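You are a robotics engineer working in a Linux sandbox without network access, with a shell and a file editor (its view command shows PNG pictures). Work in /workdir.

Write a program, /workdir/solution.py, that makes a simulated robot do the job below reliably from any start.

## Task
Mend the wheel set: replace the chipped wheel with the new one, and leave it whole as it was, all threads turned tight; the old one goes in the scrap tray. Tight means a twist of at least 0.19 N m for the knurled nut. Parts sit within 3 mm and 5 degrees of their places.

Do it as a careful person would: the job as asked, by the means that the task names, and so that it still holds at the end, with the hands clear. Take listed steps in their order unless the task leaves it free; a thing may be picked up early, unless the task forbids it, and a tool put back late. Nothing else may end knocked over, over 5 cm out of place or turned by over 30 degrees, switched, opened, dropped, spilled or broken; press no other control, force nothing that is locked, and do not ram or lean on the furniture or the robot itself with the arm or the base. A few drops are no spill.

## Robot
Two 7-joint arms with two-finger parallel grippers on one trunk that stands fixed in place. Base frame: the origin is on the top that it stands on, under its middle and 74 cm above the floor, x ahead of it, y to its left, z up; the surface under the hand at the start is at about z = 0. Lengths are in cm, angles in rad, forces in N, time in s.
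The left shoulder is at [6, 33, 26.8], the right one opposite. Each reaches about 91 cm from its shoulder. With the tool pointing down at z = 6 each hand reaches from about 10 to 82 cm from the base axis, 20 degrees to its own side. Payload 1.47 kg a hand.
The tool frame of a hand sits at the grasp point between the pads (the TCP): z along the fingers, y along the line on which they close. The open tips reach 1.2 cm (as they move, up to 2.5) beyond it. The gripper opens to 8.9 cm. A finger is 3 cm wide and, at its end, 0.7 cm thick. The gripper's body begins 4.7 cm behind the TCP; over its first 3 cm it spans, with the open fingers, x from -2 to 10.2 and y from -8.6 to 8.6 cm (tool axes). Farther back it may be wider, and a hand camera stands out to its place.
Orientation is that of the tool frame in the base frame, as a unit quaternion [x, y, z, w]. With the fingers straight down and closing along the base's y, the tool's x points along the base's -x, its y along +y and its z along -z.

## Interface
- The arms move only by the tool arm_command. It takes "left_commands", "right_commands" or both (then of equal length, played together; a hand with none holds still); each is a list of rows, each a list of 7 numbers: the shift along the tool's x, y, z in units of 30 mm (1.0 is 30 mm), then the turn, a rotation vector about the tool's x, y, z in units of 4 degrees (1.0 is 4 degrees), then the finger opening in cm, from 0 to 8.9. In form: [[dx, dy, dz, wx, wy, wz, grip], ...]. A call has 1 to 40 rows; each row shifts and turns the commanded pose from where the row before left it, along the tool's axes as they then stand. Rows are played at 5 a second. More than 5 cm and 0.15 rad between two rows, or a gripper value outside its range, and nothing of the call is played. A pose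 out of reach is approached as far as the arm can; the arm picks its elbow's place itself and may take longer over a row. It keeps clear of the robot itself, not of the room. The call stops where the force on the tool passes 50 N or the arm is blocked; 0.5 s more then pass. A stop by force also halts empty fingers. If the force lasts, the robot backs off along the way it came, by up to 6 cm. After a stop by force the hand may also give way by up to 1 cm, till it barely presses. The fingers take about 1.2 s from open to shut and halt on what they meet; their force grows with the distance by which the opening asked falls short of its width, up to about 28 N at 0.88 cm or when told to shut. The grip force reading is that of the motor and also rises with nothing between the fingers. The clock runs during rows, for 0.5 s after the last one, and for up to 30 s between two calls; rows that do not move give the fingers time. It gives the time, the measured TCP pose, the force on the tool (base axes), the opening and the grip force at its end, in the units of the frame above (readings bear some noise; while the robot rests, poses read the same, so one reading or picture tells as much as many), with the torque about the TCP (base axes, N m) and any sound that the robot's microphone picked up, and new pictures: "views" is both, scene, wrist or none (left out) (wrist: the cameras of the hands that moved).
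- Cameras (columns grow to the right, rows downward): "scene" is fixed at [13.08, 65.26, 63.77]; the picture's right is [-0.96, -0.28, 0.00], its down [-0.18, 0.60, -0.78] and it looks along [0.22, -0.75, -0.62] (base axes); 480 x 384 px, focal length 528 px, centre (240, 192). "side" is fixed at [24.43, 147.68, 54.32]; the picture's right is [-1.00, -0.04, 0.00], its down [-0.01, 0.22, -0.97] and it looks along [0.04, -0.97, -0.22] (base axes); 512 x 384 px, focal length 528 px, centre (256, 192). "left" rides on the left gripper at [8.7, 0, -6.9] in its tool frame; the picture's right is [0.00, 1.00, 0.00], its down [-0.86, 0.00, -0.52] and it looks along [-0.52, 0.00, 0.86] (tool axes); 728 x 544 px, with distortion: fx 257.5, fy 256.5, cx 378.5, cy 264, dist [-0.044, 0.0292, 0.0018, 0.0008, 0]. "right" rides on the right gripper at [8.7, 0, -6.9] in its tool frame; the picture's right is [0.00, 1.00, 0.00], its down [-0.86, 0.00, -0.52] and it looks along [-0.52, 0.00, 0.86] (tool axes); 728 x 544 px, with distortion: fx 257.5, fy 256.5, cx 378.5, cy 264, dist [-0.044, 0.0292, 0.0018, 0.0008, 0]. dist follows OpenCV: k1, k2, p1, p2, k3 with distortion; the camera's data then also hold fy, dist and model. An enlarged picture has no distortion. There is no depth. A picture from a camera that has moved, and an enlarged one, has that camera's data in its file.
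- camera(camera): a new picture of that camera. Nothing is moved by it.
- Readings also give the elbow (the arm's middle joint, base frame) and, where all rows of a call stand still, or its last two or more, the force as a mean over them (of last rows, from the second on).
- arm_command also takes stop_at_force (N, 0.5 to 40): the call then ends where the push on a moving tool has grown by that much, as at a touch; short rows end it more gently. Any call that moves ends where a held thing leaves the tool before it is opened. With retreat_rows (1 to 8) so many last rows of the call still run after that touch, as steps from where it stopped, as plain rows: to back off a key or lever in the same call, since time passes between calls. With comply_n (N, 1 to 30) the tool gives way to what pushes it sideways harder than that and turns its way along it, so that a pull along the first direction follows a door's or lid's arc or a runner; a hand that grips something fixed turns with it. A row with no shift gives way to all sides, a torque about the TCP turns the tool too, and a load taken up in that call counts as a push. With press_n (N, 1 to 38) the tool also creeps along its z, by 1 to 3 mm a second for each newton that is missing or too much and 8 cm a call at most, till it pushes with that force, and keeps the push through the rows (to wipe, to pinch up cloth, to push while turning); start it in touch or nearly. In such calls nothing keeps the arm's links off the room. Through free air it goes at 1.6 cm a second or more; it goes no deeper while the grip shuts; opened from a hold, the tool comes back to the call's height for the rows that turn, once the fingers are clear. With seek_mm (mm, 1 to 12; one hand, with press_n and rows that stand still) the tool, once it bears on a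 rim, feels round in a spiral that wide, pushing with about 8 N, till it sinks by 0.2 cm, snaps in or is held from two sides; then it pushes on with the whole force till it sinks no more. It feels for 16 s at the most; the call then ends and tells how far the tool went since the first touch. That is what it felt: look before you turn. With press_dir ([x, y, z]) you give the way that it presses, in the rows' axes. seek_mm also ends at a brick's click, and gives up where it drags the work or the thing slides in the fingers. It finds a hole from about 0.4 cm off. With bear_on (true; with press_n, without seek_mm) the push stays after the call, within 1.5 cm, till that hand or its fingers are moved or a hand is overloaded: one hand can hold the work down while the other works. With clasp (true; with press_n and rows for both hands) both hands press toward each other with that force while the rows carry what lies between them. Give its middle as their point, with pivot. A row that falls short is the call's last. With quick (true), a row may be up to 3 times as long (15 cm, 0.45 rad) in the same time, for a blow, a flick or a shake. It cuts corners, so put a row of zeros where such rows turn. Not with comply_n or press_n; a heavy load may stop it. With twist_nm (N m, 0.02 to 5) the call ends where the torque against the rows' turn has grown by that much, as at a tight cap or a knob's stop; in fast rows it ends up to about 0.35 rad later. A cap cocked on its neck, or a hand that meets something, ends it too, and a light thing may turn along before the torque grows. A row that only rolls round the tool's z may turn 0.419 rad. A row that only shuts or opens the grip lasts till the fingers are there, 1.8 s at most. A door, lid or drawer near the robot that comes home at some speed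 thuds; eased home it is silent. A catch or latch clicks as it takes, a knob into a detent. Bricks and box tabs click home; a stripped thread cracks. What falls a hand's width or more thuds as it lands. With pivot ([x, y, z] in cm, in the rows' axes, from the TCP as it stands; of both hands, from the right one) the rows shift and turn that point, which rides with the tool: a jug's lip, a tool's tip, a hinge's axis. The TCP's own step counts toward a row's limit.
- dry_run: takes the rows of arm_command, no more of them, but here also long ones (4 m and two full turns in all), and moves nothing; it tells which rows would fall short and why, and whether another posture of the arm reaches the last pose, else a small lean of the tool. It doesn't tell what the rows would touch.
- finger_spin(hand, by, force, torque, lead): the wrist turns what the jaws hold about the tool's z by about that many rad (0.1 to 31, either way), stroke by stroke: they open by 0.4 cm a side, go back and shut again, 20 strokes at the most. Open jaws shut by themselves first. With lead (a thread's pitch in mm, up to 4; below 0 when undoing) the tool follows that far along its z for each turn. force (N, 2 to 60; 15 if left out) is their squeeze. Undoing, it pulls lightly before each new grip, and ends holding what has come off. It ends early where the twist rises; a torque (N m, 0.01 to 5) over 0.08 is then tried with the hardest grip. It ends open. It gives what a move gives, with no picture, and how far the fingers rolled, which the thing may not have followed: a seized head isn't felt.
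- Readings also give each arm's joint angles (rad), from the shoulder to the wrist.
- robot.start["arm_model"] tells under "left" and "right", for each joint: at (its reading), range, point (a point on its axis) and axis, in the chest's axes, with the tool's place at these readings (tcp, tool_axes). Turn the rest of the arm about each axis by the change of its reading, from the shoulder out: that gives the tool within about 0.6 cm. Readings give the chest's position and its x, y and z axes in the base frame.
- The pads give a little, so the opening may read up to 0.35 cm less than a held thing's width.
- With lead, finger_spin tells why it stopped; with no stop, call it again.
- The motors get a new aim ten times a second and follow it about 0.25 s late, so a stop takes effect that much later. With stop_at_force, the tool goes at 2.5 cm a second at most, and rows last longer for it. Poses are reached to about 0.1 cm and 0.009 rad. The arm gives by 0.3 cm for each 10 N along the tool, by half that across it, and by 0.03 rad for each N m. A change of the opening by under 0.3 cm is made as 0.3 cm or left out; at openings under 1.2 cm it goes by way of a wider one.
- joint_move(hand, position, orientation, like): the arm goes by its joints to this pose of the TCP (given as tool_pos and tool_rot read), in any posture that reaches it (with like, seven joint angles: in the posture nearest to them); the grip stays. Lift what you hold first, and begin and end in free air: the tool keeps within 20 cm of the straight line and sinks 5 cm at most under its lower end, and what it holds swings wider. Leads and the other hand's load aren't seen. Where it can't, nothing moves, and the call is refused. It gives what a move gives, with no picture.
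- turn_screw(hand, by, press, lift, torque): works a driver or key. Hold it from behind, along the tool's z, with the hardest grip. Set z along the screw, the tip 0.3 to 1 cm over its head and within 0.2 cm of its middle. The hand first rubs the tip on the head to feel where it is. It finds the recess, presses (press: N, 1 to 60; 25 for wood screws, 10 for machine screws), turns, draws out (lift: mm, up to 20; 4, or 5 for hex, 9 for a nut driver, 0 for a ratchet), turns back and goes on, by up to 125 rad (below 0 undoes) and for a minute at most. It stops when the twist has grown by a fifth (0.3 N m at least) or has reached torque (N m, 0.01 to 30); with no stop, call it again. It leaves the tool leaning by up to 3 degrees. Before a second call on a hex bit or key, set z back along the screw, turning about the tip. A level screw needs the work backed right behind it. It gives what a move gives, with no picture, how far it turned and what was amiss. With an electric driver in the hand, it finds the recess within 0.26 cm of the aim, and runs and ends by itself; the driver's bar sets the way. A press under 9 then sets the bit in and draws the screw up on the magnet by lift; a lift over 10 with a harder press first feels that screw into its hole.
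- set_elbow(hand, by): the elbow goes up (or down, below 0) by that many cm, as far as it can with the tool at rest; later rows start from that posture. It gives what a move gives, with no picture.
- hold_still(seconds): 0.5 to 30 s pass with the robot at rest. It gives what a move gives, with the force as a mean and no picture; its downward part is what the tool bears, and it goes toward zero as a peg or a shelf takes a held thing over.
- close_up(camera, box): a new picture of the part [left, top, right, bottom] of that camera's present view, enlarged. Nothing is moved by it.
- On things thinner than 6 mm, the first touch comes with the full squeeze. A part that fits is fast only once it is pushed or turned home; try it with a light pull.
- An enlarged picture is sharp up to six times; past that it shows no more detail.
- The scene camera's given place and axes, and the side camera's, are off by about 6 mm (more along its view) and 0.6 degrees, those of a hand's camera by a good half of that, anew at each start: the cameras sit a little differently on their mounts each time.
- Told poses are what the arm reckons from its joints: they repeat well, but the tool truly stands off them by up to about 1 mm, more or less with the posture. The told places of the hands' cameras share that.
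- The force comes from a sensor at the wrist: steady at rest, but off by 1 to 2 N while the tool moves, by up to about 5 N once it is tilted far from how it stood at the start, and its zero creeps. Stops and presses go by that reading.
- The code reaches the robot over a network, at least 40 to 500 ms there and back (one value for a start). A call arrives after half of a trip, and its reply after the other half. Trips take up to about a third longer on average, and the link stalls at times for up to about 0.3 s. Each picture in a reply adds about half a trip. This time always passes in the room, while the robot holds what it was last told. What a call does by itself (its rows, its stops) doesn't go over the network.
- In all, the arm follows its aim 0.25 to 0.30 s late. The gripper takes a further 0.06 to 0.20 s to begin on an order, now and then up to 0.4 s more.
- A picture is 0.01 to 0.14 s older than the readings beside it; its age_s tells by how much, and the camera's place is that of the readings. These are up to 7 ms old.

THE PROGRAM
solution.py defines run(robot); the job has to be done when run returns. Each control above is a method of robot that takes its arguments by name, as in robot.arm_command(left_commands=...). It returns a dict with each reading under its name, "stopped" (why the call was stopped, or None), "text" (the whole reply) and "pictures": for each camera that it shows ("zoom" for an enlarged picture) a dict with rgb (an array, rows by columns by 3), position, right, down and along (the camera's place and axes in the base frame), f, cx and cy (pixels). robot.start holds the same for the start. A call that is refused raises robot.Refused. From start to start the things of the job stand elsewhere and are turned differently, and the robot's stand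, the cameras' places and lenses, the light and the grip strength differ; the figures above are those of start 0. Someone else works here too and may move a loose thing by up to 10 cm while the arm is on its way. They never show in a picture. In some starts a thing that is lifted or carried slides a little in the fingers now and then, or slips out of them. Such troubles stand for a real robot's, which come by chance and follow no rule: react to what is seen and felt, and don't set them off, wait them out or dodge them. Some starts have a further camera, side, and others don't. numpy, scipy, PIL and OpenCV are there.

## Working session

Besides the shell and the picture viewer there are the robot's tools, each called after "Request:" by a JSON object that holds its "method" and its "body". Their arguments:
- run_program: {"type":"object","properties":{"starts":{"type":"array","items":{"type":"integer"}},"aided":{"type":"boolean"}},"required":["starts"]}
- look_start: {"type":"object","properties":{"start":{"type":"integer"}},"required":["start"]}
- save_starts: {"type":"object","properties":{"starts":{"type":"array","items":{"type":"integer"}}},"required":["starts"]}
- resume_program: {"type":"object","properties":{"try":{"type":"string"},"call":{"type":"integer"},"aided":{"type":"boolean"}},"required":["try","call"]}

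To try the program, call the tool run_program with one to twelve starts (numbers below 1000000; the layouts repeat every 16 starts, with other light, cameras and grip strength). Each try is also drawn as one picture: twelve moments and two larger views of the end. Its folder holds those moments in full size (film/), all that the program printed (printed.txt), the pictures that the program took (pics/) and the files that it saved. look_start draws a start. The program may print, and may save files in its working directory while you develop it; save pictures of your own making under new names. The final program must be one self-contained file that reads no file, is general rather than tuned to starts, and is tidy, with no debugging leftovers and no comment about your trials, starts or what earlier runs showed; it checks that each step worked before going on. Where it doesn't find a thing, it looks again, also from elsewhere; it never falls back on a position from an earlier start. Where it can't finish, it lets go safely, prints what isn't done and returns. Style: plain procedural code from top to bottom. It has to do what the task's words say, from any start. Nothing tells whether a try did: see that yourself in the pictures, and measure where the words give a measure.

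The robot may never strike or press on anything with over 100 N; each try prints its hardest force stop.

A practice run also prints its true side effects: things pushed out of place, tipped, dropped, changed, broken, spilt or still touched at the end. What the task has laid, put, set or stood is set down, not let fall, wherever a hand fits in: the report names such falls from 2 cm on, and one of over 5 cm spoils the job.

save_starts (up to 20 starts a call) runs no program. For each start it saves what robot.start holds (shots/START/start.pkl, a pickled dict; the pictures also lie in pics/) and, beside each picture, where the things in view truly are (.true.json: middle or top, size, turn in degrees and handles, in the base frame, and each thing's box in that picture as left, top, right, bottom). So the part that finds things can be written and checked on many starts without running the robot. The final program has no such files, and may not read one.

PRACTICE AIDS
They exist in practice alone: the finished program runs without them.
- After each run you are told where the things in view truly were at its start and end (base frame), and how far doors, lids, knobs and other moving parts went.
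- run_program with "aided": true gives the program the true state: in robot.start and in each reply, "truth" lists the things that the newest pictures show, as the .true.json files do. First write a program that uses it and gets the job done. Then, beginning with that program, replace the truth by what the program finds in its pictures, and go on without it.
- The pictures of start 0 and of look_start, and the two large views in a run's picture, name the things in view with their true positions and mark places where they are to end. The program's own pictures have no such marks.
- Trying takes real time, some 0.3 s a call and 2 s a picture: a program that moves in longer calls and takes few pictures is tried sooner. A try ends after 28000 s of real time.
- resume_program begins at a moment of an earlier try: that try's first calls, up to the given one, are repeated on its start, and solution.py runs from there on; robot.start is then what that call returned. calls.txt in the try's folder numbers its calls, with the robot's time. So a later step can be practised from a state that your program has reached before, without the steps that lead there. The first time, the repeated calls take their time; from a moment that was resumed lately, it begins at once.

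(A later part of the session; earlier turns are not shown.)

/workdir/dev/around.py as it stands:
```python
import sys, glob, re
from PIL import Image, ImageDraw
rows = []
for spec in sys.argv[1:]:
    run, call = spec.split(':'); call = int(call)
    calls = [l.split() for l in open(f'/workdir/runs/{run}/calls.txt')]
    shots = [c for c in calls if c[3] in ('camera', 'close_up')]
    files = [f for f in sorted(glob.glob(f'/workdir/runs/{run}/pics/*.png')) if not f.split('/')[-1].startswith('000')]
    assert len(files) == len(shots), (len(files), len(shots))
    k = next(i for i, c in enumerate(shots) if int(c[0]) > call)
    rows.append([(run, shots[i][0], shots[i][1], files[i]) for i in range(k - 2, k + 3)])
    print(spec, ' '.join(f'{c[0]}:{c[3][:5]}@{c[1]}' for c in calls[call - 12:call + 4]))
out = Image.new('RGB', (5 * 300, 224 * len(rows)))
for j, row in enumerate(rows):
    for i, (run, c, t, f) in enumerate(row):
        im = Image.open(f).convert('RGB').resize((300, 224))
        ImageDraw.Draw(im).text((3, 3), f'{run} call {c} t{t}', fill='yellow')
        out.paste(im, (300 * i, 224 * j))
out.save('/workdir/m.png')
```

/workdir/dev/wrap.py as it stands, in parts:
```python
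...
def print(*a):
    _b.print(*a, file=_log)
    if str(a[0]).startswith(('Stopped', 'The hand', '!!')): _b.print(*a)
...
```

Request:
{"method": "run_program", "body": {"starts": [401,404,405,407,408,409,410,411,412,413,414,415]}}

```text
start 401: the program ran to its end; ended at 723 s after 377 calls; force stops 0; side effects: none; picture: runs/037_start401/film.png
truly, at the start (base frame, cm): new wheel middle [32.7, -25.3, 0.8], turned 74.0 degrees; short spacer middle [21.0, -20.0, 5.0], turned -90.0 degrees; white wheel middle [21.0, -20.0, 6.4], turned -90.0 degrees; long spacer middle [21.0, -20.0, 8.2], turned -90.0 degrees; green wheel middle [21.0, -20.0, 10.0], turned -90.0 degrees; clamping flange middle [21.0, -20.0, 11.6], turned -90.0 degrees; knurled nut middle [21.0, -20.0, 13.3], turned -90.0 degrees; thread cap middle [21.0, -20.0, 15.2], turned -90.0 degrees; chipped wheel middle [21.0, -20.0, 3.6], turned -90.0 degrees; scrap tray top [22.0, 0.0, 0.4], turned -90.0 degrees; leaflet middle [56.4, -25.5, 13.3], turned -108.0 degrees; scrap tray middle [22.0, 0.0, 1.4], turned -90.0 degrees; dressing stick carton middle [53.0, -67.0, 3.0], turned -83.0 degrees
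truly, at the end (base frame, cm): new wheel middle [21.0, -20.0, 3.6], turned 65.0 degrees; short spacer middle [21.0, -20.0, 5.0], turned -91.0 degrees; white wheel middle [21.0, -20.0, 6.4], turned -90.0 degrees; long spacer middle [21.0, -20.0, 8.2], turned -90.0 degrees; green wheel middle [21.0, -20.0, 10.0], turned -110.0 degrees; clamping flange middle [21.0, -20.0, 11.6], turned -150.0 degrees; knurled nut middle [21.0, -20.0, 13.3], turned 129.0 degrees; thread cap middle [21.0, -20.0, 15.2], turned -89.0 degrees; chipped wheel middle [22.0, -0.1, 1.2], turned -121.0 degrees; scrap tray top [22.0, 0.0, 0.4], turned -90.0 degrees; scrap tray middle [22.0, 0.0, 1.4], turned -90.0 degrees; leaflet middle [56.4, -25.5, 13.3], turned -108.0 degrees

start 404: the program ran to its end; ended at 866 s after 459 calls; force stops 0; side effects: none; picture: runs/037_start404/film.png
truly, at the start (base frame, cm): new wheel middle [23.7, -23.1, 0.8], turned 59.0 degrees; short spacer middle [21.0, -10.0, 5.0], turned -90.0 degrees; white wheel middle [21.0, -10.0, 6.4], turned -90.0 degrees; long spacer middle [21.0, -10.0, 8.2], turned -90.0 degrees; green wheel middle [21.0, -10.0, 10.0], turned -90.0 degrees; clamping flange middle [21.0, -10.0, 11.6], turned -90.0 degrees; knurled nut middle [21.0, -10.0, 13.3], turned -90.0 degrees; thread cap middle [21.0, -10.0, 15.2], turned -90.0 degrees; chipped wheel middle [21.0, -10.0, 3.6], turned -90.0 degrees; scrap tray top [22.0, 10.0, 0.4], turned -90.0 degrees; leaflet middle [54.5, -22.4, 13.3], turned -100.0 degrees
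truly, at the end (base frame, cm): new wheel middle [21.0, -10.0, 3.6], turned -170.0 degrees; short spacer middle [21.0, -10.0, 5.0], turned -92.0 degrees; white wheel middle [21.0, -10.0, 6.4], turned -91.0 degrees; long spacer middle [21.0, -10.0, 8.2], turned -91.0 degrees; green wheel middle [21.0, -10.0, 10.0], turned -91.0 degrees; clamping flange middle [21.0, -10.0, 11.6], turned -94.0 degrees; knurled nut middle [21.0, -10.0, 13.3], turned -86.0 degrees; thread cap middle [21.0, -10.0, 15.2], turned -85.0 degrees; chipped wheel middle [21.7, 10.0, 1.2], turned -135.0 degrees; scrap tray top [22.0, 10.0, 0.4], turned -90.0 degrees; scrap tray middle [22.0, 10.0, 1.4], turned -90.0 degrees; leaflet middle [54.5, -22.4, 13.3], turned -100.0 degrees

start 405: the program ran to its end; ended at 699 s after 377 calls; force stops 0; side effects: none; picture: runs/037_start405/film.png
truly, at the start (base frame, cm): new wheel middle [25.7, -13.1, 0.8], turned -143.0 degrees; white wheel middle [16.0, -15.0, 6.4], turned -90.0 degrees; long spacer middle [16.0, -15.0, 8.2], turned -90.0 degrees; green wheel middle [16.0, -15.0, 10.0], turned -90.0 degrees; clamping flange middle [16.0, -15.0, 11.6], turned -90.0 degrees; knurled nut middle [16.0, -15.0, 13.3], turned -90.0 degrees; thread cap middle [16.0, -15.0, 15.2], turned -90.0 degrees; chipped wheel middle [16.0, -15.0, 3.6], turned -90.0 degrees; scrap tray top [17.0, 5.0, 0.4], turned -90.0 degrees; leaflet middle [46.4, -13.9, 13.3], turned -82.0 degrees; dressing stick carton middle [48.0, -62.0, 3.0], turned -83.0 degrees; scrap tray middle [17.0, 5.0, 1.4], turned -90.0 degrees
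truly, at the end (base frame, cm): new wheel middle [16.0, -15.0, 3.6], turned 144.0 degrees; white wheel middle [16.0, -15.0, 6.4], turned -89.0 degrees; long spacer middle [16.0, -15.0, 8.2], turned -90.0 degrees; green wheel middle [16.0, -15.0, 10.0], turned -87.0 degrees; clamping flange middle [16.0, -15.0, 11.6], turned -90.0 degrees; knurled nut middle [16.0, -15.0, 13.3], turned 130.0 degrees; thread cap middle [16.0, -15.0, 15.2], turned -90.0 degrees; chipped wheel middle [17.0, 4.8, 1.2], turned -121.0 degrees; scrap tray top [17.0, 5.0, 0.4], turned -90.0 degrees; scrap tray middle [17.0, 5.0, 1.4], turned -90.0 degrees; leaflet middle [46.4, -13.9, 13.3], turned -82.0 degrees

start 407: the program ran to its end; ended at 836 s after 413 calls; force stops 0; side effects: none; picture: runs/037_start407/film.png
truly, at the start (base frame, cm): new wheel middle [8.9, -14.0, 0.8], turned 57.0 degrees; white wheel middle [21.0, -10.0, 6.4], turned -90.0 degrees; long spacer middle [21.0, -10.0, 8.2], turned -90.0 degrees; green wheel middle [21.0, -10.0, 10.0], turned -90.0 degrees; clamping flange middle [21.0, -10.0, 11.6], turned -90.0 degrees; knurled nut middle [21.0, -10.0, 13.3], turned -90.0 degrees; thread cap middle [21.0, -10.0, 15.2], turned -90.0 degrees; chipped wheel middle [21.0, -10.0, 3.6], turned -90.0 degrees; scrap tray top [22.0, 10.0, 0.4], turned -90.0 degrees; leaflet middle [45.2, 1.5, 13.3], turned -90.0 degrees; scrap tray middle [22.0, 10.0, 1.4], turned -90.0 degrees
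truly, at the end (base frame, cm): new wheel middle [21.0, -10.0, 3.6], turned 152.0 degrees; white wheel middle [21.0, -10.0, 6.4], turned -95.0 degrees; long spacer middle [21.0, -10.0, 8.2], turned -111.0 degrees; green wheel middle [21.0, -10.0, 10.0], turned -90.0 degrees; clamping flange middle [21.0, -10.0, 11.6], turned -90.0 degrees; knurled nut middle [21.0, -10.0, 13.3], turned 40.0 degrees; thread cap middle [21.0, -10.0, 15.2], turned -87.0 degrees; chipped wheel middle [21.9, 9.4, 1.2], turned -135.0 degrees; scrap tray top [22.0, 10.0, 0.4], turned -90.0 degrees; leaflet middle [45.2, 1.5, 13.3], turned -90.0 degrees; scrap tray middle [22.0, 10.0, 1.4], turned -90.0 degrees

start 408: the program ran to its end; ended at 716 s after 384 calls; force stops 0; side effects: none; picture: runs/037_start408/film.png
truly, at the start (base frame, cm): new wheel middle [24.8, -9.9, 0.8], turned 106.0 degrees; short spacer middle [16.0, -15.0, 5.0], turned -90.0 degrees; white wheel middle [16.0, -15.0, 6.4], turned -90.0 degrees; long spacer middle [16.0, -15.0, 8.2], turned -90.0 degrees; green wheel middle [16.0, -15.0, 10.0], turned -90.0 degrees; clamping flange middle [16.0, -15.0, 11.6], turned -90.0 degrees; knurled nut middle [16.0, -15.0, 13.3], turned -90.0 degrees; thread cap middle [16.0, -15.0, 15.2], turned -90.0 degrees; chipped wheel middle [16.0, -15.0, 3.6], turned -90.0 degrees; scrap tray top [17.0, 5.0, 0.4], turned -90.0 degrees; leaflet middle [45.2, -9.3, 13.3], turned -101.0 degrees; scrap tray middle [17.0, 5.0, 1.4], turned -90.0 degrees
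truly, at the end (base frame, cm): new wheel middle [16.0, -15.0, 3.6], turned 114.0 degrees; short spacer middle [16.0, -15.0, 5.0], turned -89.0 degrees; white wheel middle [16.0, -15.0, 6.4], turned -89.0 degrees; long spacer middle [16.0, -15.0, 8.2], turned -76.0 degrees; green wheel middle [16.0, -15.0, 10.0], turned -89.0 degrees; clamping flange middle [16.0, -15.0, 11.6], turned -90.0 degrees; knurled nut middle [16.0, -15.0, 13.3], turned 130.0 degrees; thread cap middle [16.0, -15.0, 15.2], turned -90.0 degrees; chipped wheel middle [17.0, 5.0, 1.2], turned -120.0 degrees; scrap tray top [17.0, 5.0, 0.4], turned -90.0 degrees; scrap tray middle [17.0, 5.0, 1.4], turned -90.0 degrees; leaflet middle [45.2, -9.3, 13.3], turned -101.0 degrees

start 409: the program ran to its end; ended at 658 s after 369 calls; force stops 0; side effects: none; picture: runs/037_start409/film.png
truly, at the start (base frame, cm): new wheel middle [30.2, -20.4, 0.8], turned 67.0 degrees; white wheel middle [16.0, -15.0, 6.4], turned -90.0 degrees; long spacer middle [16.0, -15.0, 8.2], turned -90.0 degrees; green wheel middle [16.0, -15.0, 10.0], turned -90.0 degrees; clamping flange middle [16.0, -15.0, 11.6], turned -90.0 degrees; knurled nut middle [16.0, -15.0, 13.3], turned -90.0 degrees; thread cap middle [16.0, -15.0, 15.2], turned -90.0 degrees; chipped wheel middle [16.0, -15.0, 3.6], turned -90.0 degrees; scrap tray top [17.0, 5.0, 0.4], turned -90.0 degrees; dressing stick carton middle [48.0, -62.0, 3.0], turned -83.0 degrees; leaflet middle [51.5, -15.9, 13.3], turned -100.0 degrees
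truly, at the end (base frame, cm): new wheel middle [16.0, -15.0, 3.6], turned 55.0 degrees; short spacer middle [16.0, -15.0, 5.0], turned -89.0 degrees; white wheel middle [16.0, -15.0, 6.4], turned -90.0 degrees; long spacer middle [16.0, -15.0, 8.2], turned -89.0 degrees; green wheel middle [16.0, -15.0, 10.0], turned -89.0 degrees; clamping flange middle [16.0, -15.0, 11.6], turned -129.0 degrees; knurled nut middle [16.0, -15.0, 13.3], turned 125.0 degrees; thread cap middle [16.0, -15.0, 15.2], turned -89.0 degrees; chipped wheel middle [17.1, 5.0, 1.2], turned -120.0 degrees; scrap tray top [17.0, 5.0, 0.4], turned -90.0 degrees; scrap tray middle [17.0, 5.0, 1.4], turned -90.0 degrees; leaflet middle [51.5, -15.9, 13.3], turned -100.0 degrees

start 410: the program ran to its end; ended at 839 s after 392 calls; force stops 0; side effects: none; picture: runs/037_start410/film.png
truly, at the start (base frame, cm): new wheel middle [2.1, -21.3, 0.8], turned -54.0 degrees; short spacer middle [21.0, -10.0, 5.0], turned -90.0 degrees; white wheel middle [21.0, -10.0, 6.4], turned -90.0 degrees; long spacer middle [21.0, -10.0, 8.2], turned -90.0 degrees; green wheel middle [21.0, -10.0, 10.0], turned -90.0 degrees; clamping flange middle [21.0, -10.0, 11.6], turned -90.0 degrees; knurled nut middle [21.0, -10.0, 13.3], turned -90.0 degrees; thread cap middle [21.0, -10.0, 15.2], turned -90.0 degrees; chipped wheel middle [21.0, -10.0, 3.6], turned -90.0 degrees; scrap tray top [22.0, 10.0, 0.4], turned -90.0 degrees; leaflet middle [54.1, -3.1, 13.3], turned -110.0 degrees; dressing stick carton middle [53.0, -57.0, 3.0], turned -83.0 degrees; scrap tray middle [22.0, 10.0, 1.4], turned -90.0 degrees
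truly, at the end (base frame, cm): new wheel middle [21.0, -10.0, 3.6], turned -31.0 degrees; short spacer middle [21.0, -10.0, 5.0], turned -96.0 degrees; white wheel middle [21.0, -10.0, 6.4], turned -90.0 degrees; long spacer middle [21.0, -10.0, 8.2], turned -90.0 degrees; green wheel middle [21.0, -10.0, 10.0], turned -96.0 degrees; clamping flange middle [21.0, -10.0, 11.6], turned -90.0 degrees; knurled nut middle [21.0, -10.0, 13.3], turned 69.0 degrees; thread cap middle [21.0, -10.0, 15.2], turned -90.0 degrees; chipped wheel middle [22.0, 10.0, 1.2], turned -137.0 degrees; scrap tray top [22.0, 10.0, 0.4], turned -90.0 degrees; scrap tray middle [22.0, 10.0, 1.4], turned -90.0 degrees; leaflet middle [54.1, -3.1, 13.3], turned -110.0 degrees

start 411: the program ran to its end; ended at 681 s after 389 calls; force stops 0; side effects: none; picture: runs/037_start411/film.png
truly, at the start (base frame, cm): new wheel middle [22.1, -24.6, 0.8], turned 177.0 degrees; white wheel middle [21.0, -10.0, 6.4], turned -90.0 degrees; long spacer middle [21.0, -10.0, 8.2], turned -90.0 degrees; green wheel middle [21.0, -10.0, 10.0], turned -90.0 degrees; clamping flange middle [21.0, -10.0, 11.6], turned -90.0 degrees; knurled nut middle [21.0, -10.0, 13.3], turned -90.0 degrees; thread cap middle [21.0, -10.0, 15.2], turned -90.0 degrees; chipped wheel middle [21.0, -10.0, 3.6], turned -90.0 degrees; scrap tray top [22.0, 10.0, 0.4], turned -90.0 degrees; leaflet middle [44.2, 3.4, 13.3], turned -89.0 degrees; scrap tray middle [22.0, 10.0, 1.4], turned -90.0 degrees; dressing stick carton middle [53.0, -57.0, 3.0], turned -83.0 degrees
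truly, at the end (base frame, cm): new wheel middle [21.0, -10.0, 3.6], turned -98.0 degrees; white wheel middle [21.0, -10.0, 6.4], turned -70.0 degrees; long spacer middle [21.0, -10.0, 8.2], turned -90.0 degrees; green wheel middle [21.0, -10.0, 10.0], turned -90.0 degrees; clamping flange middle [21.0, -10.0, 11.6], turned -91.0 degrees; knurled nut middle [21.0, -10.0, 13.3], turned 69.0 degrees; thread cap middle [21.0, -10.0, 15.2], turned -89.0 degrees; chipped wheel middle [21.9, 9.8, 1.2], turned 6.0 degrees; scrap tray top [22.0, 10.0, 0.4], turned -90.0 degrees; leaflet middle [44.2, 3.4, 13.3], turned -89.0 degrees; scrap tray middle [22.0, 10.0, 1.4], turned -90.0 degrees

start 412: the program ran to its end; ended at 761 s after 397 calls; force stops 0; side effects: none; picture: runs/037_start412/film.png
truly, at the start (base frame, cm): new wheel middle [8.0, -17.0, 0.8], turned 49.0 degrees; short spacer middle [21.0, -10.0, 5.0], turned -90.0 degrees; white wheel middle [21.0, -10.0, 6.4], turned -90.0 degrees; long spacer middle [21.0, -10.0, 8.2], turned -90.0 degrees; green wheel middle [21.0, -10.0, 10.0], turned -90.0 degrees; clamping flange middle [21.0, -10.0, 11.6], turned -90.0 degrees; knurled nut middle [21.0, -10.0, 13.3], turned -90.0 degrees; thread cap middle [21.0, -10.0, 15.2], turned -90.0 degrees; chipped wheel middle [21.0, -10.0, 3.6], turned -90.0 degrees; scrap tray top [22.0, 10.0, 0.4], turned -90.0 degrees; leaflet middle [53.7, -18.9, 13.3], turned -92.0 degrees; scrap tray middle [22.0, 10.0, 1.4], turned -90.0 degrees; dressing stick carton middle [53.0, -57.0, 3.0], turned -83.0 degrees
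truly, at the end (base frame, cm): new wheel middle [21.0, -10.0, 3.6], turned 66.0 degrees; short spacer middle [21.0, -10.0, 5.0], turned -93.0 degrees; white wheel middle [21.0, -10.0, 6.4], turned 148.0 degrees; long spacer middle [21.0, -10.0, 8.2], turned -91.0 degrees; green wheel middle [21.0, -10.0, 10.0], turned -95.0 degrees; clamping flange middle [21.0, -10.0, 11.6], turned -91.0 degrees; knurled nut middle [21.0, -10.0, 13.3], turned 67.0 degrees; thread cap middle [21.0, -10.0, 15.2], turned -89.0 degrees; chipped wheel middle [21.8, 10.2, 1.2], turned -135.0 degrees; scrap tray top [22.0, 10.0, 0.4], turned -90.0 degrees; scrap tray middle [22.0, 10.0, 1.4], turned -90.0 degrees; leaflet middle [53.7, -18.9, 13.3], turned -92.0 degrees

start 413: the program ran to its end; ended at 682 s after 377 calls; force stops 0; side effects: none; picture: runs/037_start413/film.png
truly, at the start (base frame, cm): new wheel middle [32.2, -24.4, 0.8], turned 104.0 degrees; white wheel middle [21.0, -15.0, 6.4], turned -90.0 degrees; long spacer middle [21.0, -15.0, 8.2], turned -90.0 degrees; green wheel middle [21.0, -15.0, 10.0], turned -90.0 degrees; clamping flange middle [21.0, -15.0, 11.6], turned -90.0 degrees; knurled nut middle [21.0, -15.0, 13.3], turned -90.0 degrees; thread cap middle [21.0, -15.0, 15.2], turned -90.0 degrees; chipped wheel middle [21.0, -15.0, 3.6], turned -90.0 degrees; scrap tray top [22.0, 5.0, 0.4], turned -90.0 degrees; scrap tray middle [22.0, 5.0, 1.4], turned -90.0 degrees; leaflet middle [59.0, -9.4, 13.3], turned -100.0 degrees; dressing stick carton middle [53.0, -62.0, 3.0], turned -83.0 degrees
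truly, at the end (base frame, cm): new wheel middle [21.0, -15.0, 3.6], turned 100.0 degrees; white wheel middle [21.0, -15.0, 6.4], turned -110.0 degrees; long spacer middle [21.0, -15.0, 8.2], turned -91.0 degrees; green wheel middle [21.0, -15.0, 10.0], turned -90.0 degrees; clamping flange middle [21.0, -15.0, 11.6], turned -93.0 degrees; knurled nut middle [21.0, -15.0, 13.3], turned 67.0 degrees; thread cap middle [21.0, -15.0, 15.2], turned -89.0 degrees; chipped wheel middle [22.3, 4.9, 1.2], turned -137.0 degrees; scrap tray top [22.0, 5.0, 0.4], turned -90.0 degrees; scrap tray middle [22.0, 5.0, 1.4], turned -90.0 degrees; leaflet middle [59.0, -9.4, 13.3], turned -100.0 degrees

start 414: the program ran to its end; ended at 646 s after 368 calls; force stops 0; side effects: none; picture: runs/037_start414/film.png
truly, at the start (base frame, cm): new wheel middle [26.9, -35.3, 0.8], turned 84.0 degrees; white wheel middle [21.0, -15.0, 6.4], turned -90.0 degrees; long spacer middle [21.0, -15.0, 8.2], turned -90.0 degrees; green wheel middle [21.0, -15.0, 10.0], turned -90.0 degrees; clamping flange middle [21.0, -15.0, 11.6], turned -90.0 degrees; knurled nut middle [21.0, -15.0, 13.3], turned -90.0 degrees; thread cap middle [21.0, -15.0, 15.2], turned -90.0 degrees; chipped wheel middle [21.0, -15.0, 3.6], turned -90.0 degrees; scrap tray top [22.0, 5.0, 0.4], turned -90.0 degrees; leaflet middle [53.9, -19.1, 13.3], turned -107.0 degrees; scrap tray middle [22.0, 5.0, 1.4], turned -90.0 degrees
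truly, at the end (base frame, cm): new wheel middle [21.0, -15.0, 3.6], turned 104.0 degrees; white wheel middle [21.0, -15.0, 6.4], turned -110.0 degrees; long spacer middle [21.0, -15.0, 8.2], turned -142.0 degrees; green wheel middle [21.0, -15.0, 10.0], turned -90.0 degrees; clamping flange middle [21.0, -15.0, 11.6], turned -90.0 degrees; knurled nut middle [21.0, -15.0, 13.3], turned 130.0 degrees; thread cap middle [21.0, -15.0, 15.2], turned -90.0 degrees; chipped wheel middle [22.3, 5.0, 1.2], turned -137.0 degrees; scrap tray top [22.0, 5.0, 0.4], turned -90.0 degrees; scrap tray middle [22.0, 5.0, 1.4], turned -90.0 degrees; leaflet middle [53.9, -19.1, 13.3], turned -107.0 degrees

start 415: the program ran to its end; ended at 676 s after 368 calls; force stops 0; side effects: none; picture: runs/037_start415/film.png
truly, at the start (base frame, cm): new wheel middle [28.5, -25.5, 0.8], turned 3.0 degrees; white wheel middle [21.0, -10.0, 6.4], turned -90.0 degrees; long spacer middle [21.0, -10.0, 8.2], turned -90.0 degrees; green wheel middle [21.0, -10.0, 10.0], turned -90.0 degrees; clamping flange middle [21.0, -10.0, 11.6], turned -90.0 degrees; knurled nut middle [21.0, -10.0, 13.3], turned -90.0 degrees; thread cap middle [21.0, -10.0, 15.2], turned -90.0 degrees; chipped wheel middle [21.0, -10.0, 3.6], turned -90.0 degrees; scrap tray top [22.0, 10.0, 0.4], turned -90.0 degrees; leaflet middle [58.3, -17.3, 13.3], turned -93.0 degrees; scrap tray middle [22.0, 10.0, 1.4], turned -90.0 degrees
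truly, at the end (base frame, cm): new wheel middle [21.0, -10.0, 3.6], turned 21.0 degrees; white wheel middle [21.0, -10.0, 6.4], turned -111.0 degrees; long spacer middle [21.0, -10.0, 8.2], turned -90.0 degrees; green wheel middle [21.0, -10.0, 10.0], turned -90.0 degrees; clamping flange middle [21.0, -10.0, 11.6], turned -91.0 degrees; knurled nut middle [21.0, -10.0, 13.3], turned 66.0 degrees; thread cap middle [21.0, -10.0, 15.2], turned -90.0 degrees; chipped wheel middle [22.4, 10.2, 1.2], turned -133.0 degrees; scrap tray top [22.0, 10.0, 0.4], turned -90.0 degrees; scrap tray middle [22.0, 10.0, 1.4], turned -90.0 degrees; leaflet middle [58.3, -17.3, 13.3], turned -93.0 degrees
```

```bash
cd /workdir; cmp solution.py dev/final_v037.py && echo same; cat runs/037_start*/printed.txt | wc -c; for r in runs/037_start*; do echo "$r hold_still: $(grep hold_still $r/calls.txt | awk '{printf "%s ", $1}') camera: $(grep ' camera' $r/calls.txt | awk '{printf "%s ", $1}') joint_move: $(grep joint_move $r/calls.txt | awk '{printf "%s ", $1}')"; done; python3 dev/around.py $(for r in runs/037_start*; do grep hold_still $r/calls.txt | awk -v r=$(basename $r) '{printf "%s:%s ", r, $1}'; done)
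```

```text
same
0
runs/037_start401 hold_still:  camera: 5 9 12 15 162 170 257 260 264 267 270  joint_move: 2 
runs/037_start404 hold_still: 88  camera: 5 9 12 15 90 93 97 100 103 183 191 195 198 202 205 208 418 421 425 428 431  joint_move: 2 
runs/037_start405 hold_still: 258  camera: 5 9 12 15 163 171 175 260  joint_move: 2 
runs/037_start407 hold_still: 234  camera: 5 9 12 15 166 174 236 262 265 269 272 275  joint_move: 2 
runs/037_start408 hold_still: 239  camera: 5 9 12 15 162 170 241  joint_move: 2 
runs/037_start409 hold_still:  camera: 5 9 12 15 164 172  joint_move: 2 
runs/037_start410 hold_still: 204  camera: 5 9 12 15 167 175 206 261 264 268 271 274  joint_move: 2 
runs/037_start411 hold_still:  camera: 5 9 12 15 171 179  joint_move: 2 
runs/037_start412 hold_still: 113  camera: 5 9 12 15 176 184 220 223 227 230 233  joint_move: 2 
runs/037_start413 hold_still: 185  camera: 5 9 12 15 166 174 187  joint_move: 2 
runs/037_start414 hold_still:  camera: 5 9 12 15 161 169 230  joint_move: 2 
runs/037_start415 hold_still:  camera: 5 9 12 15 165 173  joint_move: 2 
037_start404:88 77:arm_c@152.3 78:arm_c@153.8 79:arm_c@158.1 80:arm_c@158.9 81:arm_c@163.2 82:arm_c@164.6 83:arm_c@168.9 84:arm_c@170.8 85:dry_r@171.1 86:arm_c@175.8 87:arm_c@177.7 88:hold_@179.8 89:arm_c@180.7 90:camer@180.8 91:dry_r@182.2 92:arm_c@187.7
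037_start405:258 247:dry_r@468.2 248:arm_c@469.7 249:close@469.8 250:dry_r@470.2 251:arm_c@473.5 252:close@473.6 253:arm_c@474.8 254:arm_c@476.9 255:arm_c@478.9 256:arm_c@480.0 257:arm_c@481.4 258:hold_@483.6 259:arm_c@484.7 260:camer@484.8 261:dry_r@486.1 262:arm_c@493.4
037_start407:234 223:close@472.7 224:dry_r@473.2 225:arm_c@476.6 226:close@476.8 227:arm_c@478.2 228:arm_c@481.2 229:arm_c@483.4 230:arm_c@484.6 231:dry_r@485.0 232:arm_c@485.9 233:arm_c@488.1 234:hold_@490.3 235:arm_c@491.7 236:camer@491.9 237:dry_r@493.1 238:arm_c@497.5
037_start408:239 228:dry_r@437.3 229:arm_c@438.9 230:close@439.1 231:dry_r@439.7 232:arm_c@441.9 233:close@442.1 234:arm_c@443.4 235:arm_c@445.6 236:arm_c@447.2 237:arm_c@448.4 238:arm_c@450.2 239:hold_@452.4 240:arm_c@453.6 241:camer@453.8 242:dry_r@455.1 243:arm_c@461.1
037_start410:204 193:close@436.7 194:dry_r@437.6 195:arm_c@440.5 196:close@441.0 197:arm_c@442.5 198:arm_c@444.9 199:arm_c@447.1 200:arm_c@448.5 201:dry_r@449.0 202:arm_c@450.7 203:arm_c@452.7 204:hold_@455.2 205:arm_c@456.4 206:camer@456.8 207:dry_r@458.4 208:arm_c@462.6
037_start412:113 102:arm_c@219.8 103:arm_c@221.4 104:arm_c@222.8 105:close@223.1 106:dry_r@223.6 107:arm_c@225.7 108:close@225.9 109:arm_c@230.3 110:arm_c@232.5 111:arm_c@234.2 112:arm_c@236.2 113:hold_@238.5 114:dry_r@238.8 115:arm_c@240.0 116:close@240.3 117:dry_r@240.8
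037_start413:185 174:camer@342.7 175:dry_r@344.2 176:arm_c@346.7 177:close@346.9 178:arm_c@348.0 179:arm_c@350.1 180:arm_c@352.1 181:arm_c@353.2 182:dry_r@353.4 183:arm_c@355.2 184:arm_c@357.1 185:hold_@359.3 186:arm_c@360.2 187:camer@360.4 188:dry_r@361.8 189:arm_c@365.7
```

View /workdir/m.png

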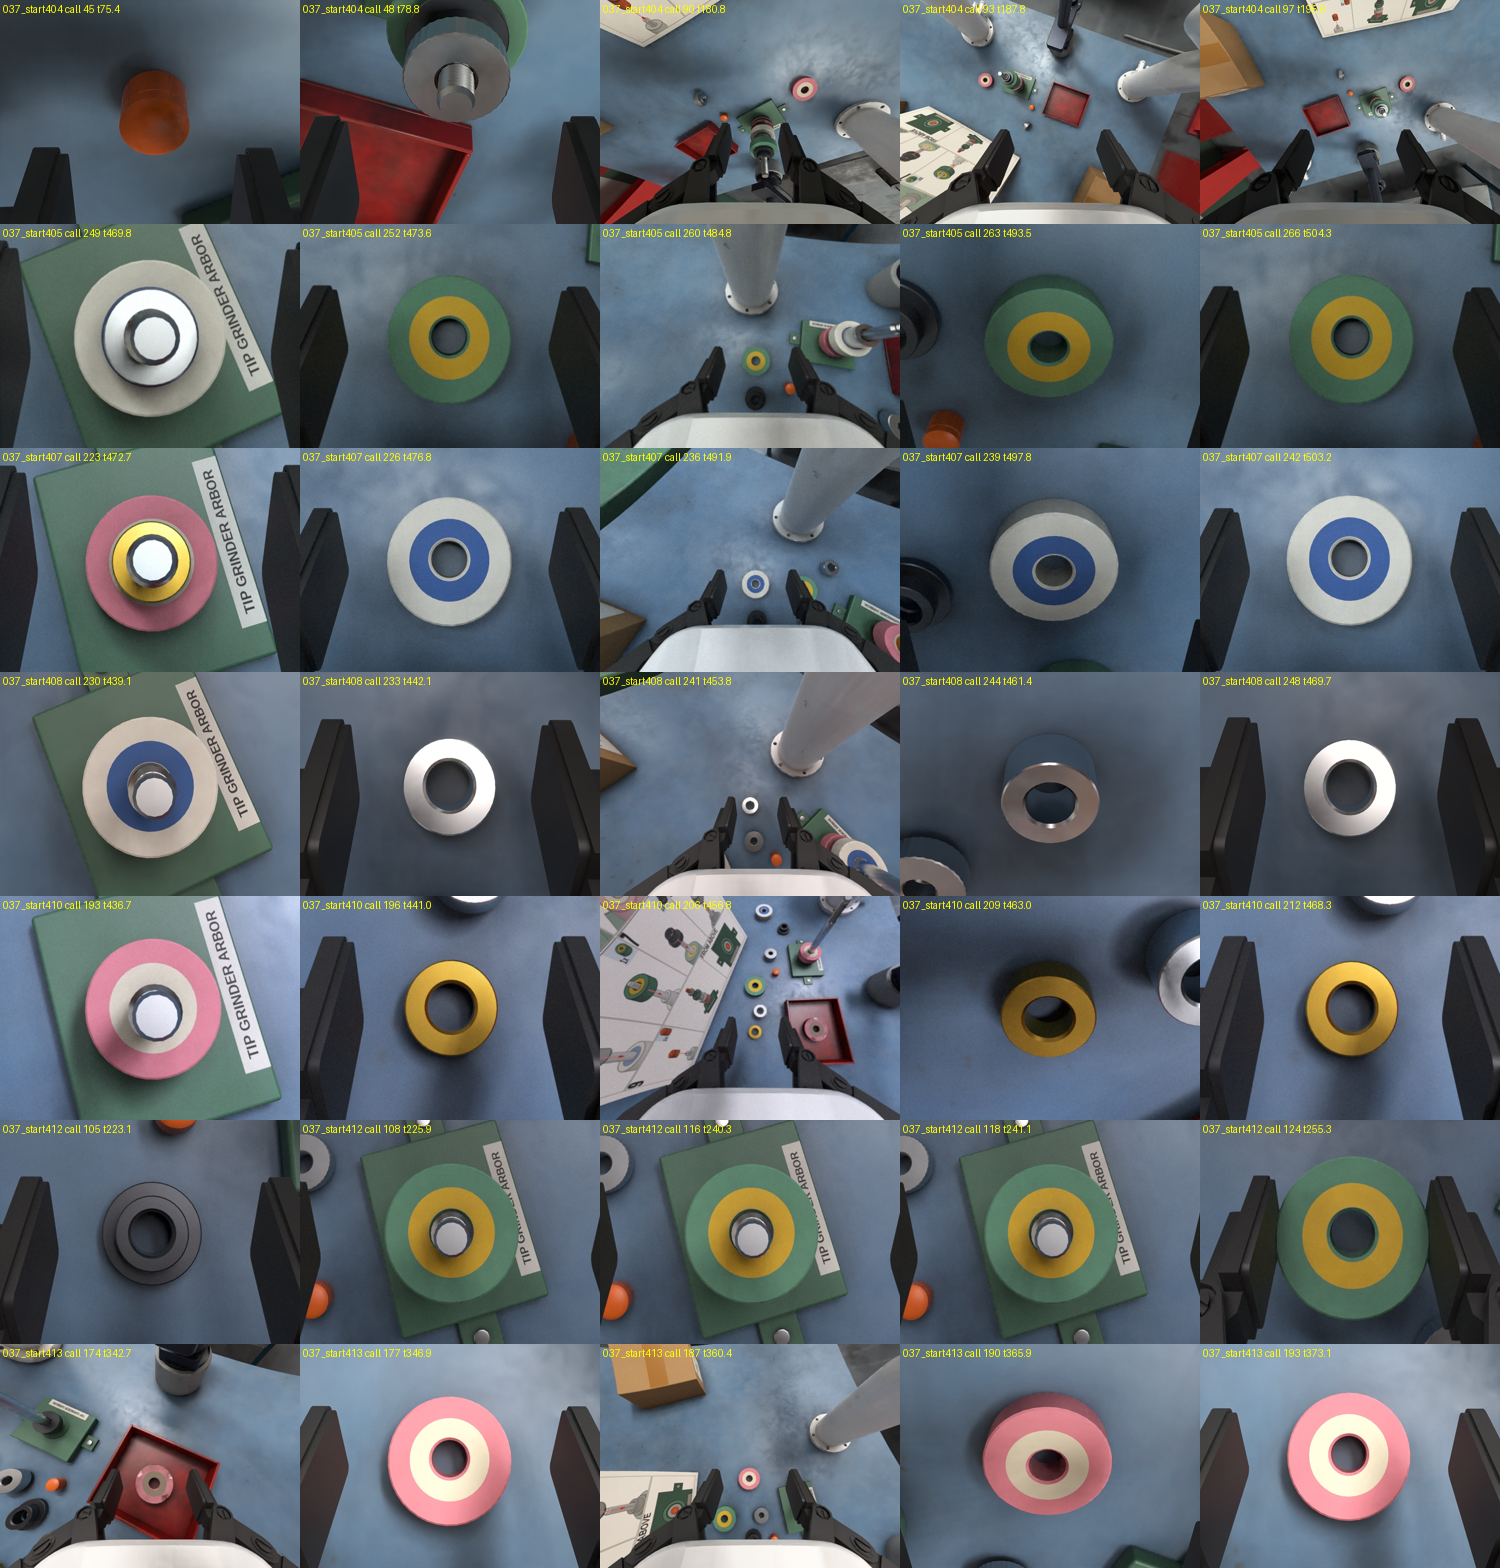

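```bash
cd /workdir; cat > solution.py <<'EOF'
def run(robot):
    s = robot.start
    print(s["stopped"], "| opening", s["left_opening"], "grip", s["left_gripper_force"], "pos", s["left_tool_pos"], "force", s["left_force"])
    print([l for l in s["text"].split("\n") if l.startswith("heard")])
EOF
```

```text
(no output)
```

Request:
{"method": "resume_program", "body": {"try": "037_start405", "call": 256}}

```text
start 405: the program ran to its end; ended at 480 s after 0 calls; force stops 0; side effects: none; picture: runs/038_start405/film.png
truly, at the start (base frame, cm): new wheel middle [25.7, -13.1, 0.8], turned -143.0 degrees; white wheel middle [16.0, -15.0, 6.4], turned -90.0 degrees; long spacer middle [16.0, -15.0, 8.2], turned -90.0 degrees; green wheel middle [16.0, -15.0, 10.0], turned -90.0 degrees; clamping flange middle [16.0, -15.0, 11.6], turned -90.0 degrees; knurled nut middle [16.0, -15.0, 13.3], turned -90.0 degrees; thread cap middle [16.0, -15.0, 15.2], turned -90.0 degrees; chipped wheel middle [16.0, -15.0, 3.6], turned -90.0 degrees; scrap tray top [17.0, 5.0, 0.4], turned -90.0 degrees; leaflet middle [46.4, -13.9, 13.3], turned -82.0 degrees; dressing stick carton middle [48.0, -62.0, 3.0], turned -83.0 degrees; scrap tray middle [17.0, 5.0, 1.4], turned -90.0 degrees
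truly, at the end (base frame, cm): new wheel middle [16.0, -15.0, 3.6], turned 144.0 degrees; white wheel middle [16.0, -15.0, 6.4], turned -89.0 degrees; long spacer middle [16.0, -15.0, 8.2], turned -90.0 degrees; green wheel middle [22.0, -29.2, 0.8], turned -146.0 degrees; clamping flange middle [28.9, -28.1, 0.8], turned -81.0 degrees; knurled nut middle [28.0, -4.0, 0.8], turned 144.0 degrees; thread cap middle [26.0, -22.0, 0.9], turned -82.0 degrees; chipped wheel middle [17.0, 4.8, 1.2], turned -121.0 degrees; scrap tray top [17.0, 5.0, 0.4], turned -90.0 degrees; leaflet middle [46.4, -13.9, 13.3], turned -82.0 degrees; scrap tray middle [17.0, 5.0, 1.4], turned -90.0 degrees; dressing stick carton middle [48.0, -62.0, 3.0], turned -83.0 degrees
None | opening 5.12 grip 1.1 pos [22.51, -28.97, 5.16] force [0.9, 1.1, 0.4]
[]
```

Request:
{"method": "resume_program", "body": {"try": "037_start408", "call": 237}}

```text
start 408: the program ran to its end; ended at 448 s after 0 calls; force stops 0; side effects: none; picture: runs/039_start408/film.png
truly, at the start (base frame, cm): new wheel middle [24.8, -9.9, 0.8], turned 106.0 degrees; short spacer middle [16.0, -15.0, 5.0], turned -90.0 degrees; white wheel middle [16.0, -15.0, 6.4], turned -90.0 degrees; long spacer middle [16.0, -15.0, 8.2], turned -90.0 degrees; green wheel middle [16.0, -15.0, 10.0], turned -90.0 degrees; clamping flange middle [16.0, -15.0, 11.6], turned -90.0 degrees; knurled nut middle [16.0, -15.0, 13.3], turned -90.0 degrees; thread cap middle [16.0, -15.0, 15.2], turned -90.0 degrees; chipped wheel middle [16.0, -15.0, 3.6], turned -90.0 degrees; scrap tray top [17.0, 5.0, 0.4], turned -90.0 degrees; leaflet middle [45.2, -9.3, 13.3], turned -101.0 degrees; scrap tray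 middle [17.0, 5.0, 1.4], turned -90.0 degrees
truly, at the end (base frame, cm): new wheel middle [16.0, -15.0, 3.6], turned 114.0 degrees; short spacer middle [16.0, -15.0, 5.0], turned -89.0 degrees; white wheel middle [16.0, -15.0, 6.4], turned -89.0 degrees; long spacer middle [22.4, -30.5, 1.0], turned -82.0 degrees; green wheel middle [30.9, 11.0, 0.8], turned -73.0 degrees; clamping flange middle [29.9, -1.0, 0.8], turned -67.0 degrees; knurled nut middle [26.0, -25.0, 0.8], turned 162.0 degrees; thread cap middle [25.0, -20.0, 0.9], turned -53.0 degrees; chipped wheel middle [17.0, 5.0, 1.2], turned -120.0 degrees; scrap tray top [17.0, 5.0, 0.4], turned -90.0 degrees; leaflet middle [45.2, -9.3, 13.3], turned -101.0 degrees; scrap tray middle [17.0, 5.0, 1.4], turned -90.0 degrees; dressing stick carton middle [48.0, -62.0, 3.0], turned -83.0 degrees
None | opening 2.56 grip 1.5 pos [22.41, -28.41, 5.38] force [0.4, -0.1, -0.1]
[]
```

Request:
{"method": "resume_program", "body": {"try": "037_start404", "call": 86}}

```text
start 404: the program ran to its end; ended at 176 s after 0 calls; force stops 0; side effects: none; picture: runs/040_start404/film.png
truly, at the start (base frame, cm): new wheel middle [23.7, -23.1, 0.8], turned 59.0 degrees; short spacer middle [21.0, -10.0, 5.0], turned -90.0 degrees; white wheel middle [21.0, -10.0, 6.4], turned -90.0 degrees; long spacer middle [21.0, -10.0, 8.2], turned -90.0 degrees; green wheel middle [21.0, -10.0, 10.0], turned -90.0 degrees; clamping flange middle [21.0, -10.0, 11.6], turned -90.0 degrees; knurled nut middle [21.0, -10.0, 13.3], turned -90.0 degrees; thread cap middle [21.0, -10.0, 15.2], turned -90.0 degrees; chipped wheel middle [21.0, -10.0, 3.6], turned -90.0 degrees; scrap tray top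 [22.0, 10.0, 0.4], turned -90.0 degrees; leaflet middle [54.5, -22.4, 13.3], turned -100.0 degrees
truly, at the end (base frame, cm): new wheel middle [23.7, -23.1, 0.8], turned 59.0 degrees; short spacer middle [21.0, -10.0, 5.0], turned -90.0 degrees; white wheel middle [21.0, -10.0, 6.4], turned -90.0 degrees; long spacer middle [21.0, -10.0, 8.2], turned -90.0 degrees; green wheel middle [21.0, -10.0, 10.0], turned -90.0 degrees; clamping flange middle [21.0, -10.0, 11.6], turned -90.0 degrees; knurled nut middle [35.0, -1.6, 1.8], turned 161.0 degrees; thread cap middle [27.7, -2.2, 0.9], turned 47.0 degrees; chipped wheel middle [21.0, -10.0, 3.6], turned -90.0 degrees; scrap tray top [22.0, 10.0, 0.4], turned -90.0 degrees; leaflet middle [54.5, -22.4, 13.3], turned -100.0 degrees; scrap tray middle [22.0, 10.0, 1.4], turned -90.0 degrees
stopped in row 20 (left hand): the held thing left the tool; the commanded pose is now the measured one | opening 0.0 grip 22.1 pos [29.96, -13.98, 17.79] force [0.4, 0.3, 0.0]
['heard: thud']
```

Request:
{"method": "resume_program", "body": {"try": "037_start413", "call": 183}}

```text
start 413: the program ran to its end; ended at 355 s after 0 calls; force stops 0; side effects: none; picture: runs/041_start413/film.png
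truly, at the start (base frame, cm): new wheel middle [32.2, -24.4, 0.8], turned 104.0 degrees; white wheel middle [21.0, -15.0, 6.4], turned -90.0 degrees; long spacer middle [21.0, -15.0, 8.2], turned -90.0 degrees; green wheel middle [21.0, -15.0, 10.0], turned -90.0 degrees; clamping flange middle [21.0, -15.0, 11.6], turned -90.0 degrees; knurled nut middle [21.0, -15.0, 13.3], turned -90.0 degrees; thread cap middle [21.0, -15.0, 15.2], turned -90.0 degrees; chipped wheel middle [21.0, -15.0, 3.6], turned -90.0 degrees; scrap tray top [22.0, 5.0, 0.4], turned -90.0 degrees; scrap tray middle [22.0, 5.0, 1.4], turned -90.0 degrees; leaflet middle [59.0, -9.4, 13.3], turned -100.0 degrees; dressing stick carton middle [53.0, -62.0, 3.0], turned -83.0 degrees
truly, at the end (base frame, cm): new wheel middle [32.4, -24.3, 0.8], turned 107.0 degrees; short spacer middle [41.1, -9.1, 0.6], turned -87.0 degrees; white wheel middle [37.1, 1.9, 0.8], turned -82.0 degrees; long spacer middle [35.0, -4.0, 1.0], turned -89.0 degrees; green wheel middle [40.0, -16.0, 0.8], turned -73.0 degrees; clamping flange middle [34.0, -10.0, 0.8], turned -134.0 degrees; knurled nut middle [31.0, -15.0, 0.8], turned 100.0 degrees; thread cap middle [29.1, -9.0, 0.9], turned -18.0 degrees; chipped wheel middle [22.3, 4.9, 1.2], turned -137.0 degrees; scrap tray top [22.0, 5.0, 0.4], turned -90.0 degrees; leaflet middle [59.0, -9.4, 13.3], turned -100.0 degrees; scrap tray middle [22.0, 5.0, 1.4], turned -90.0 degrees
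stopped in row 5 (left hand): the held thing left the tool; the commanded pose is now the measured one | opening 1.08 grip 1.3 pos [31.14, -22.87, 19.13] force [0.2, 0.0, 0.2]
[]
```

```bash
cd /workdir; cp dev/final_v037.py solution.py; for r in runs/03[89]_* runs/04[01]_*; do echo $r; cat $r/printed.txt; done
```

```text
runs/038_start405
None | opening 5.12 grip 1.1 pos [22.51, -28.97, 5.16] force [0.9, 1.1, 0.4]
[]
runs/039_start408
None | opening 2.56 grip 1.5 pos [22.41, -28.41, 5.38] force [0.4, -0.1, -0.1]
[]
runs/040_start404
stopped in row 20 (left hand): the held thing left the tool; the commanded pose is now the measured one | opening 0.0 grip 22.1 pos [29.96, -13.98, 17.79] force [0.4, 0.3, 0.0]
['heard: thud']
runs/041_start413
stopped in row 5 (left hand): the held thing left the tool; the commanded pose is now the measured one | opening 1.08 grip 1.3 pos [31.14, -22.87, 19.13] force [0.2, 0.0, 0.2]
[]
```

```bash
cd /workdir && cmp solution.py dev/final_v037.py && echo SAME && python3 -m py_compile solution.py && echo COMPILES && wc -l solution.py && grep -nE "open\(|truth|pickle|np\.load|imread|imwrite" solution.py | head
```

```text
SAME
COMPILES
1669 solution.py
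```

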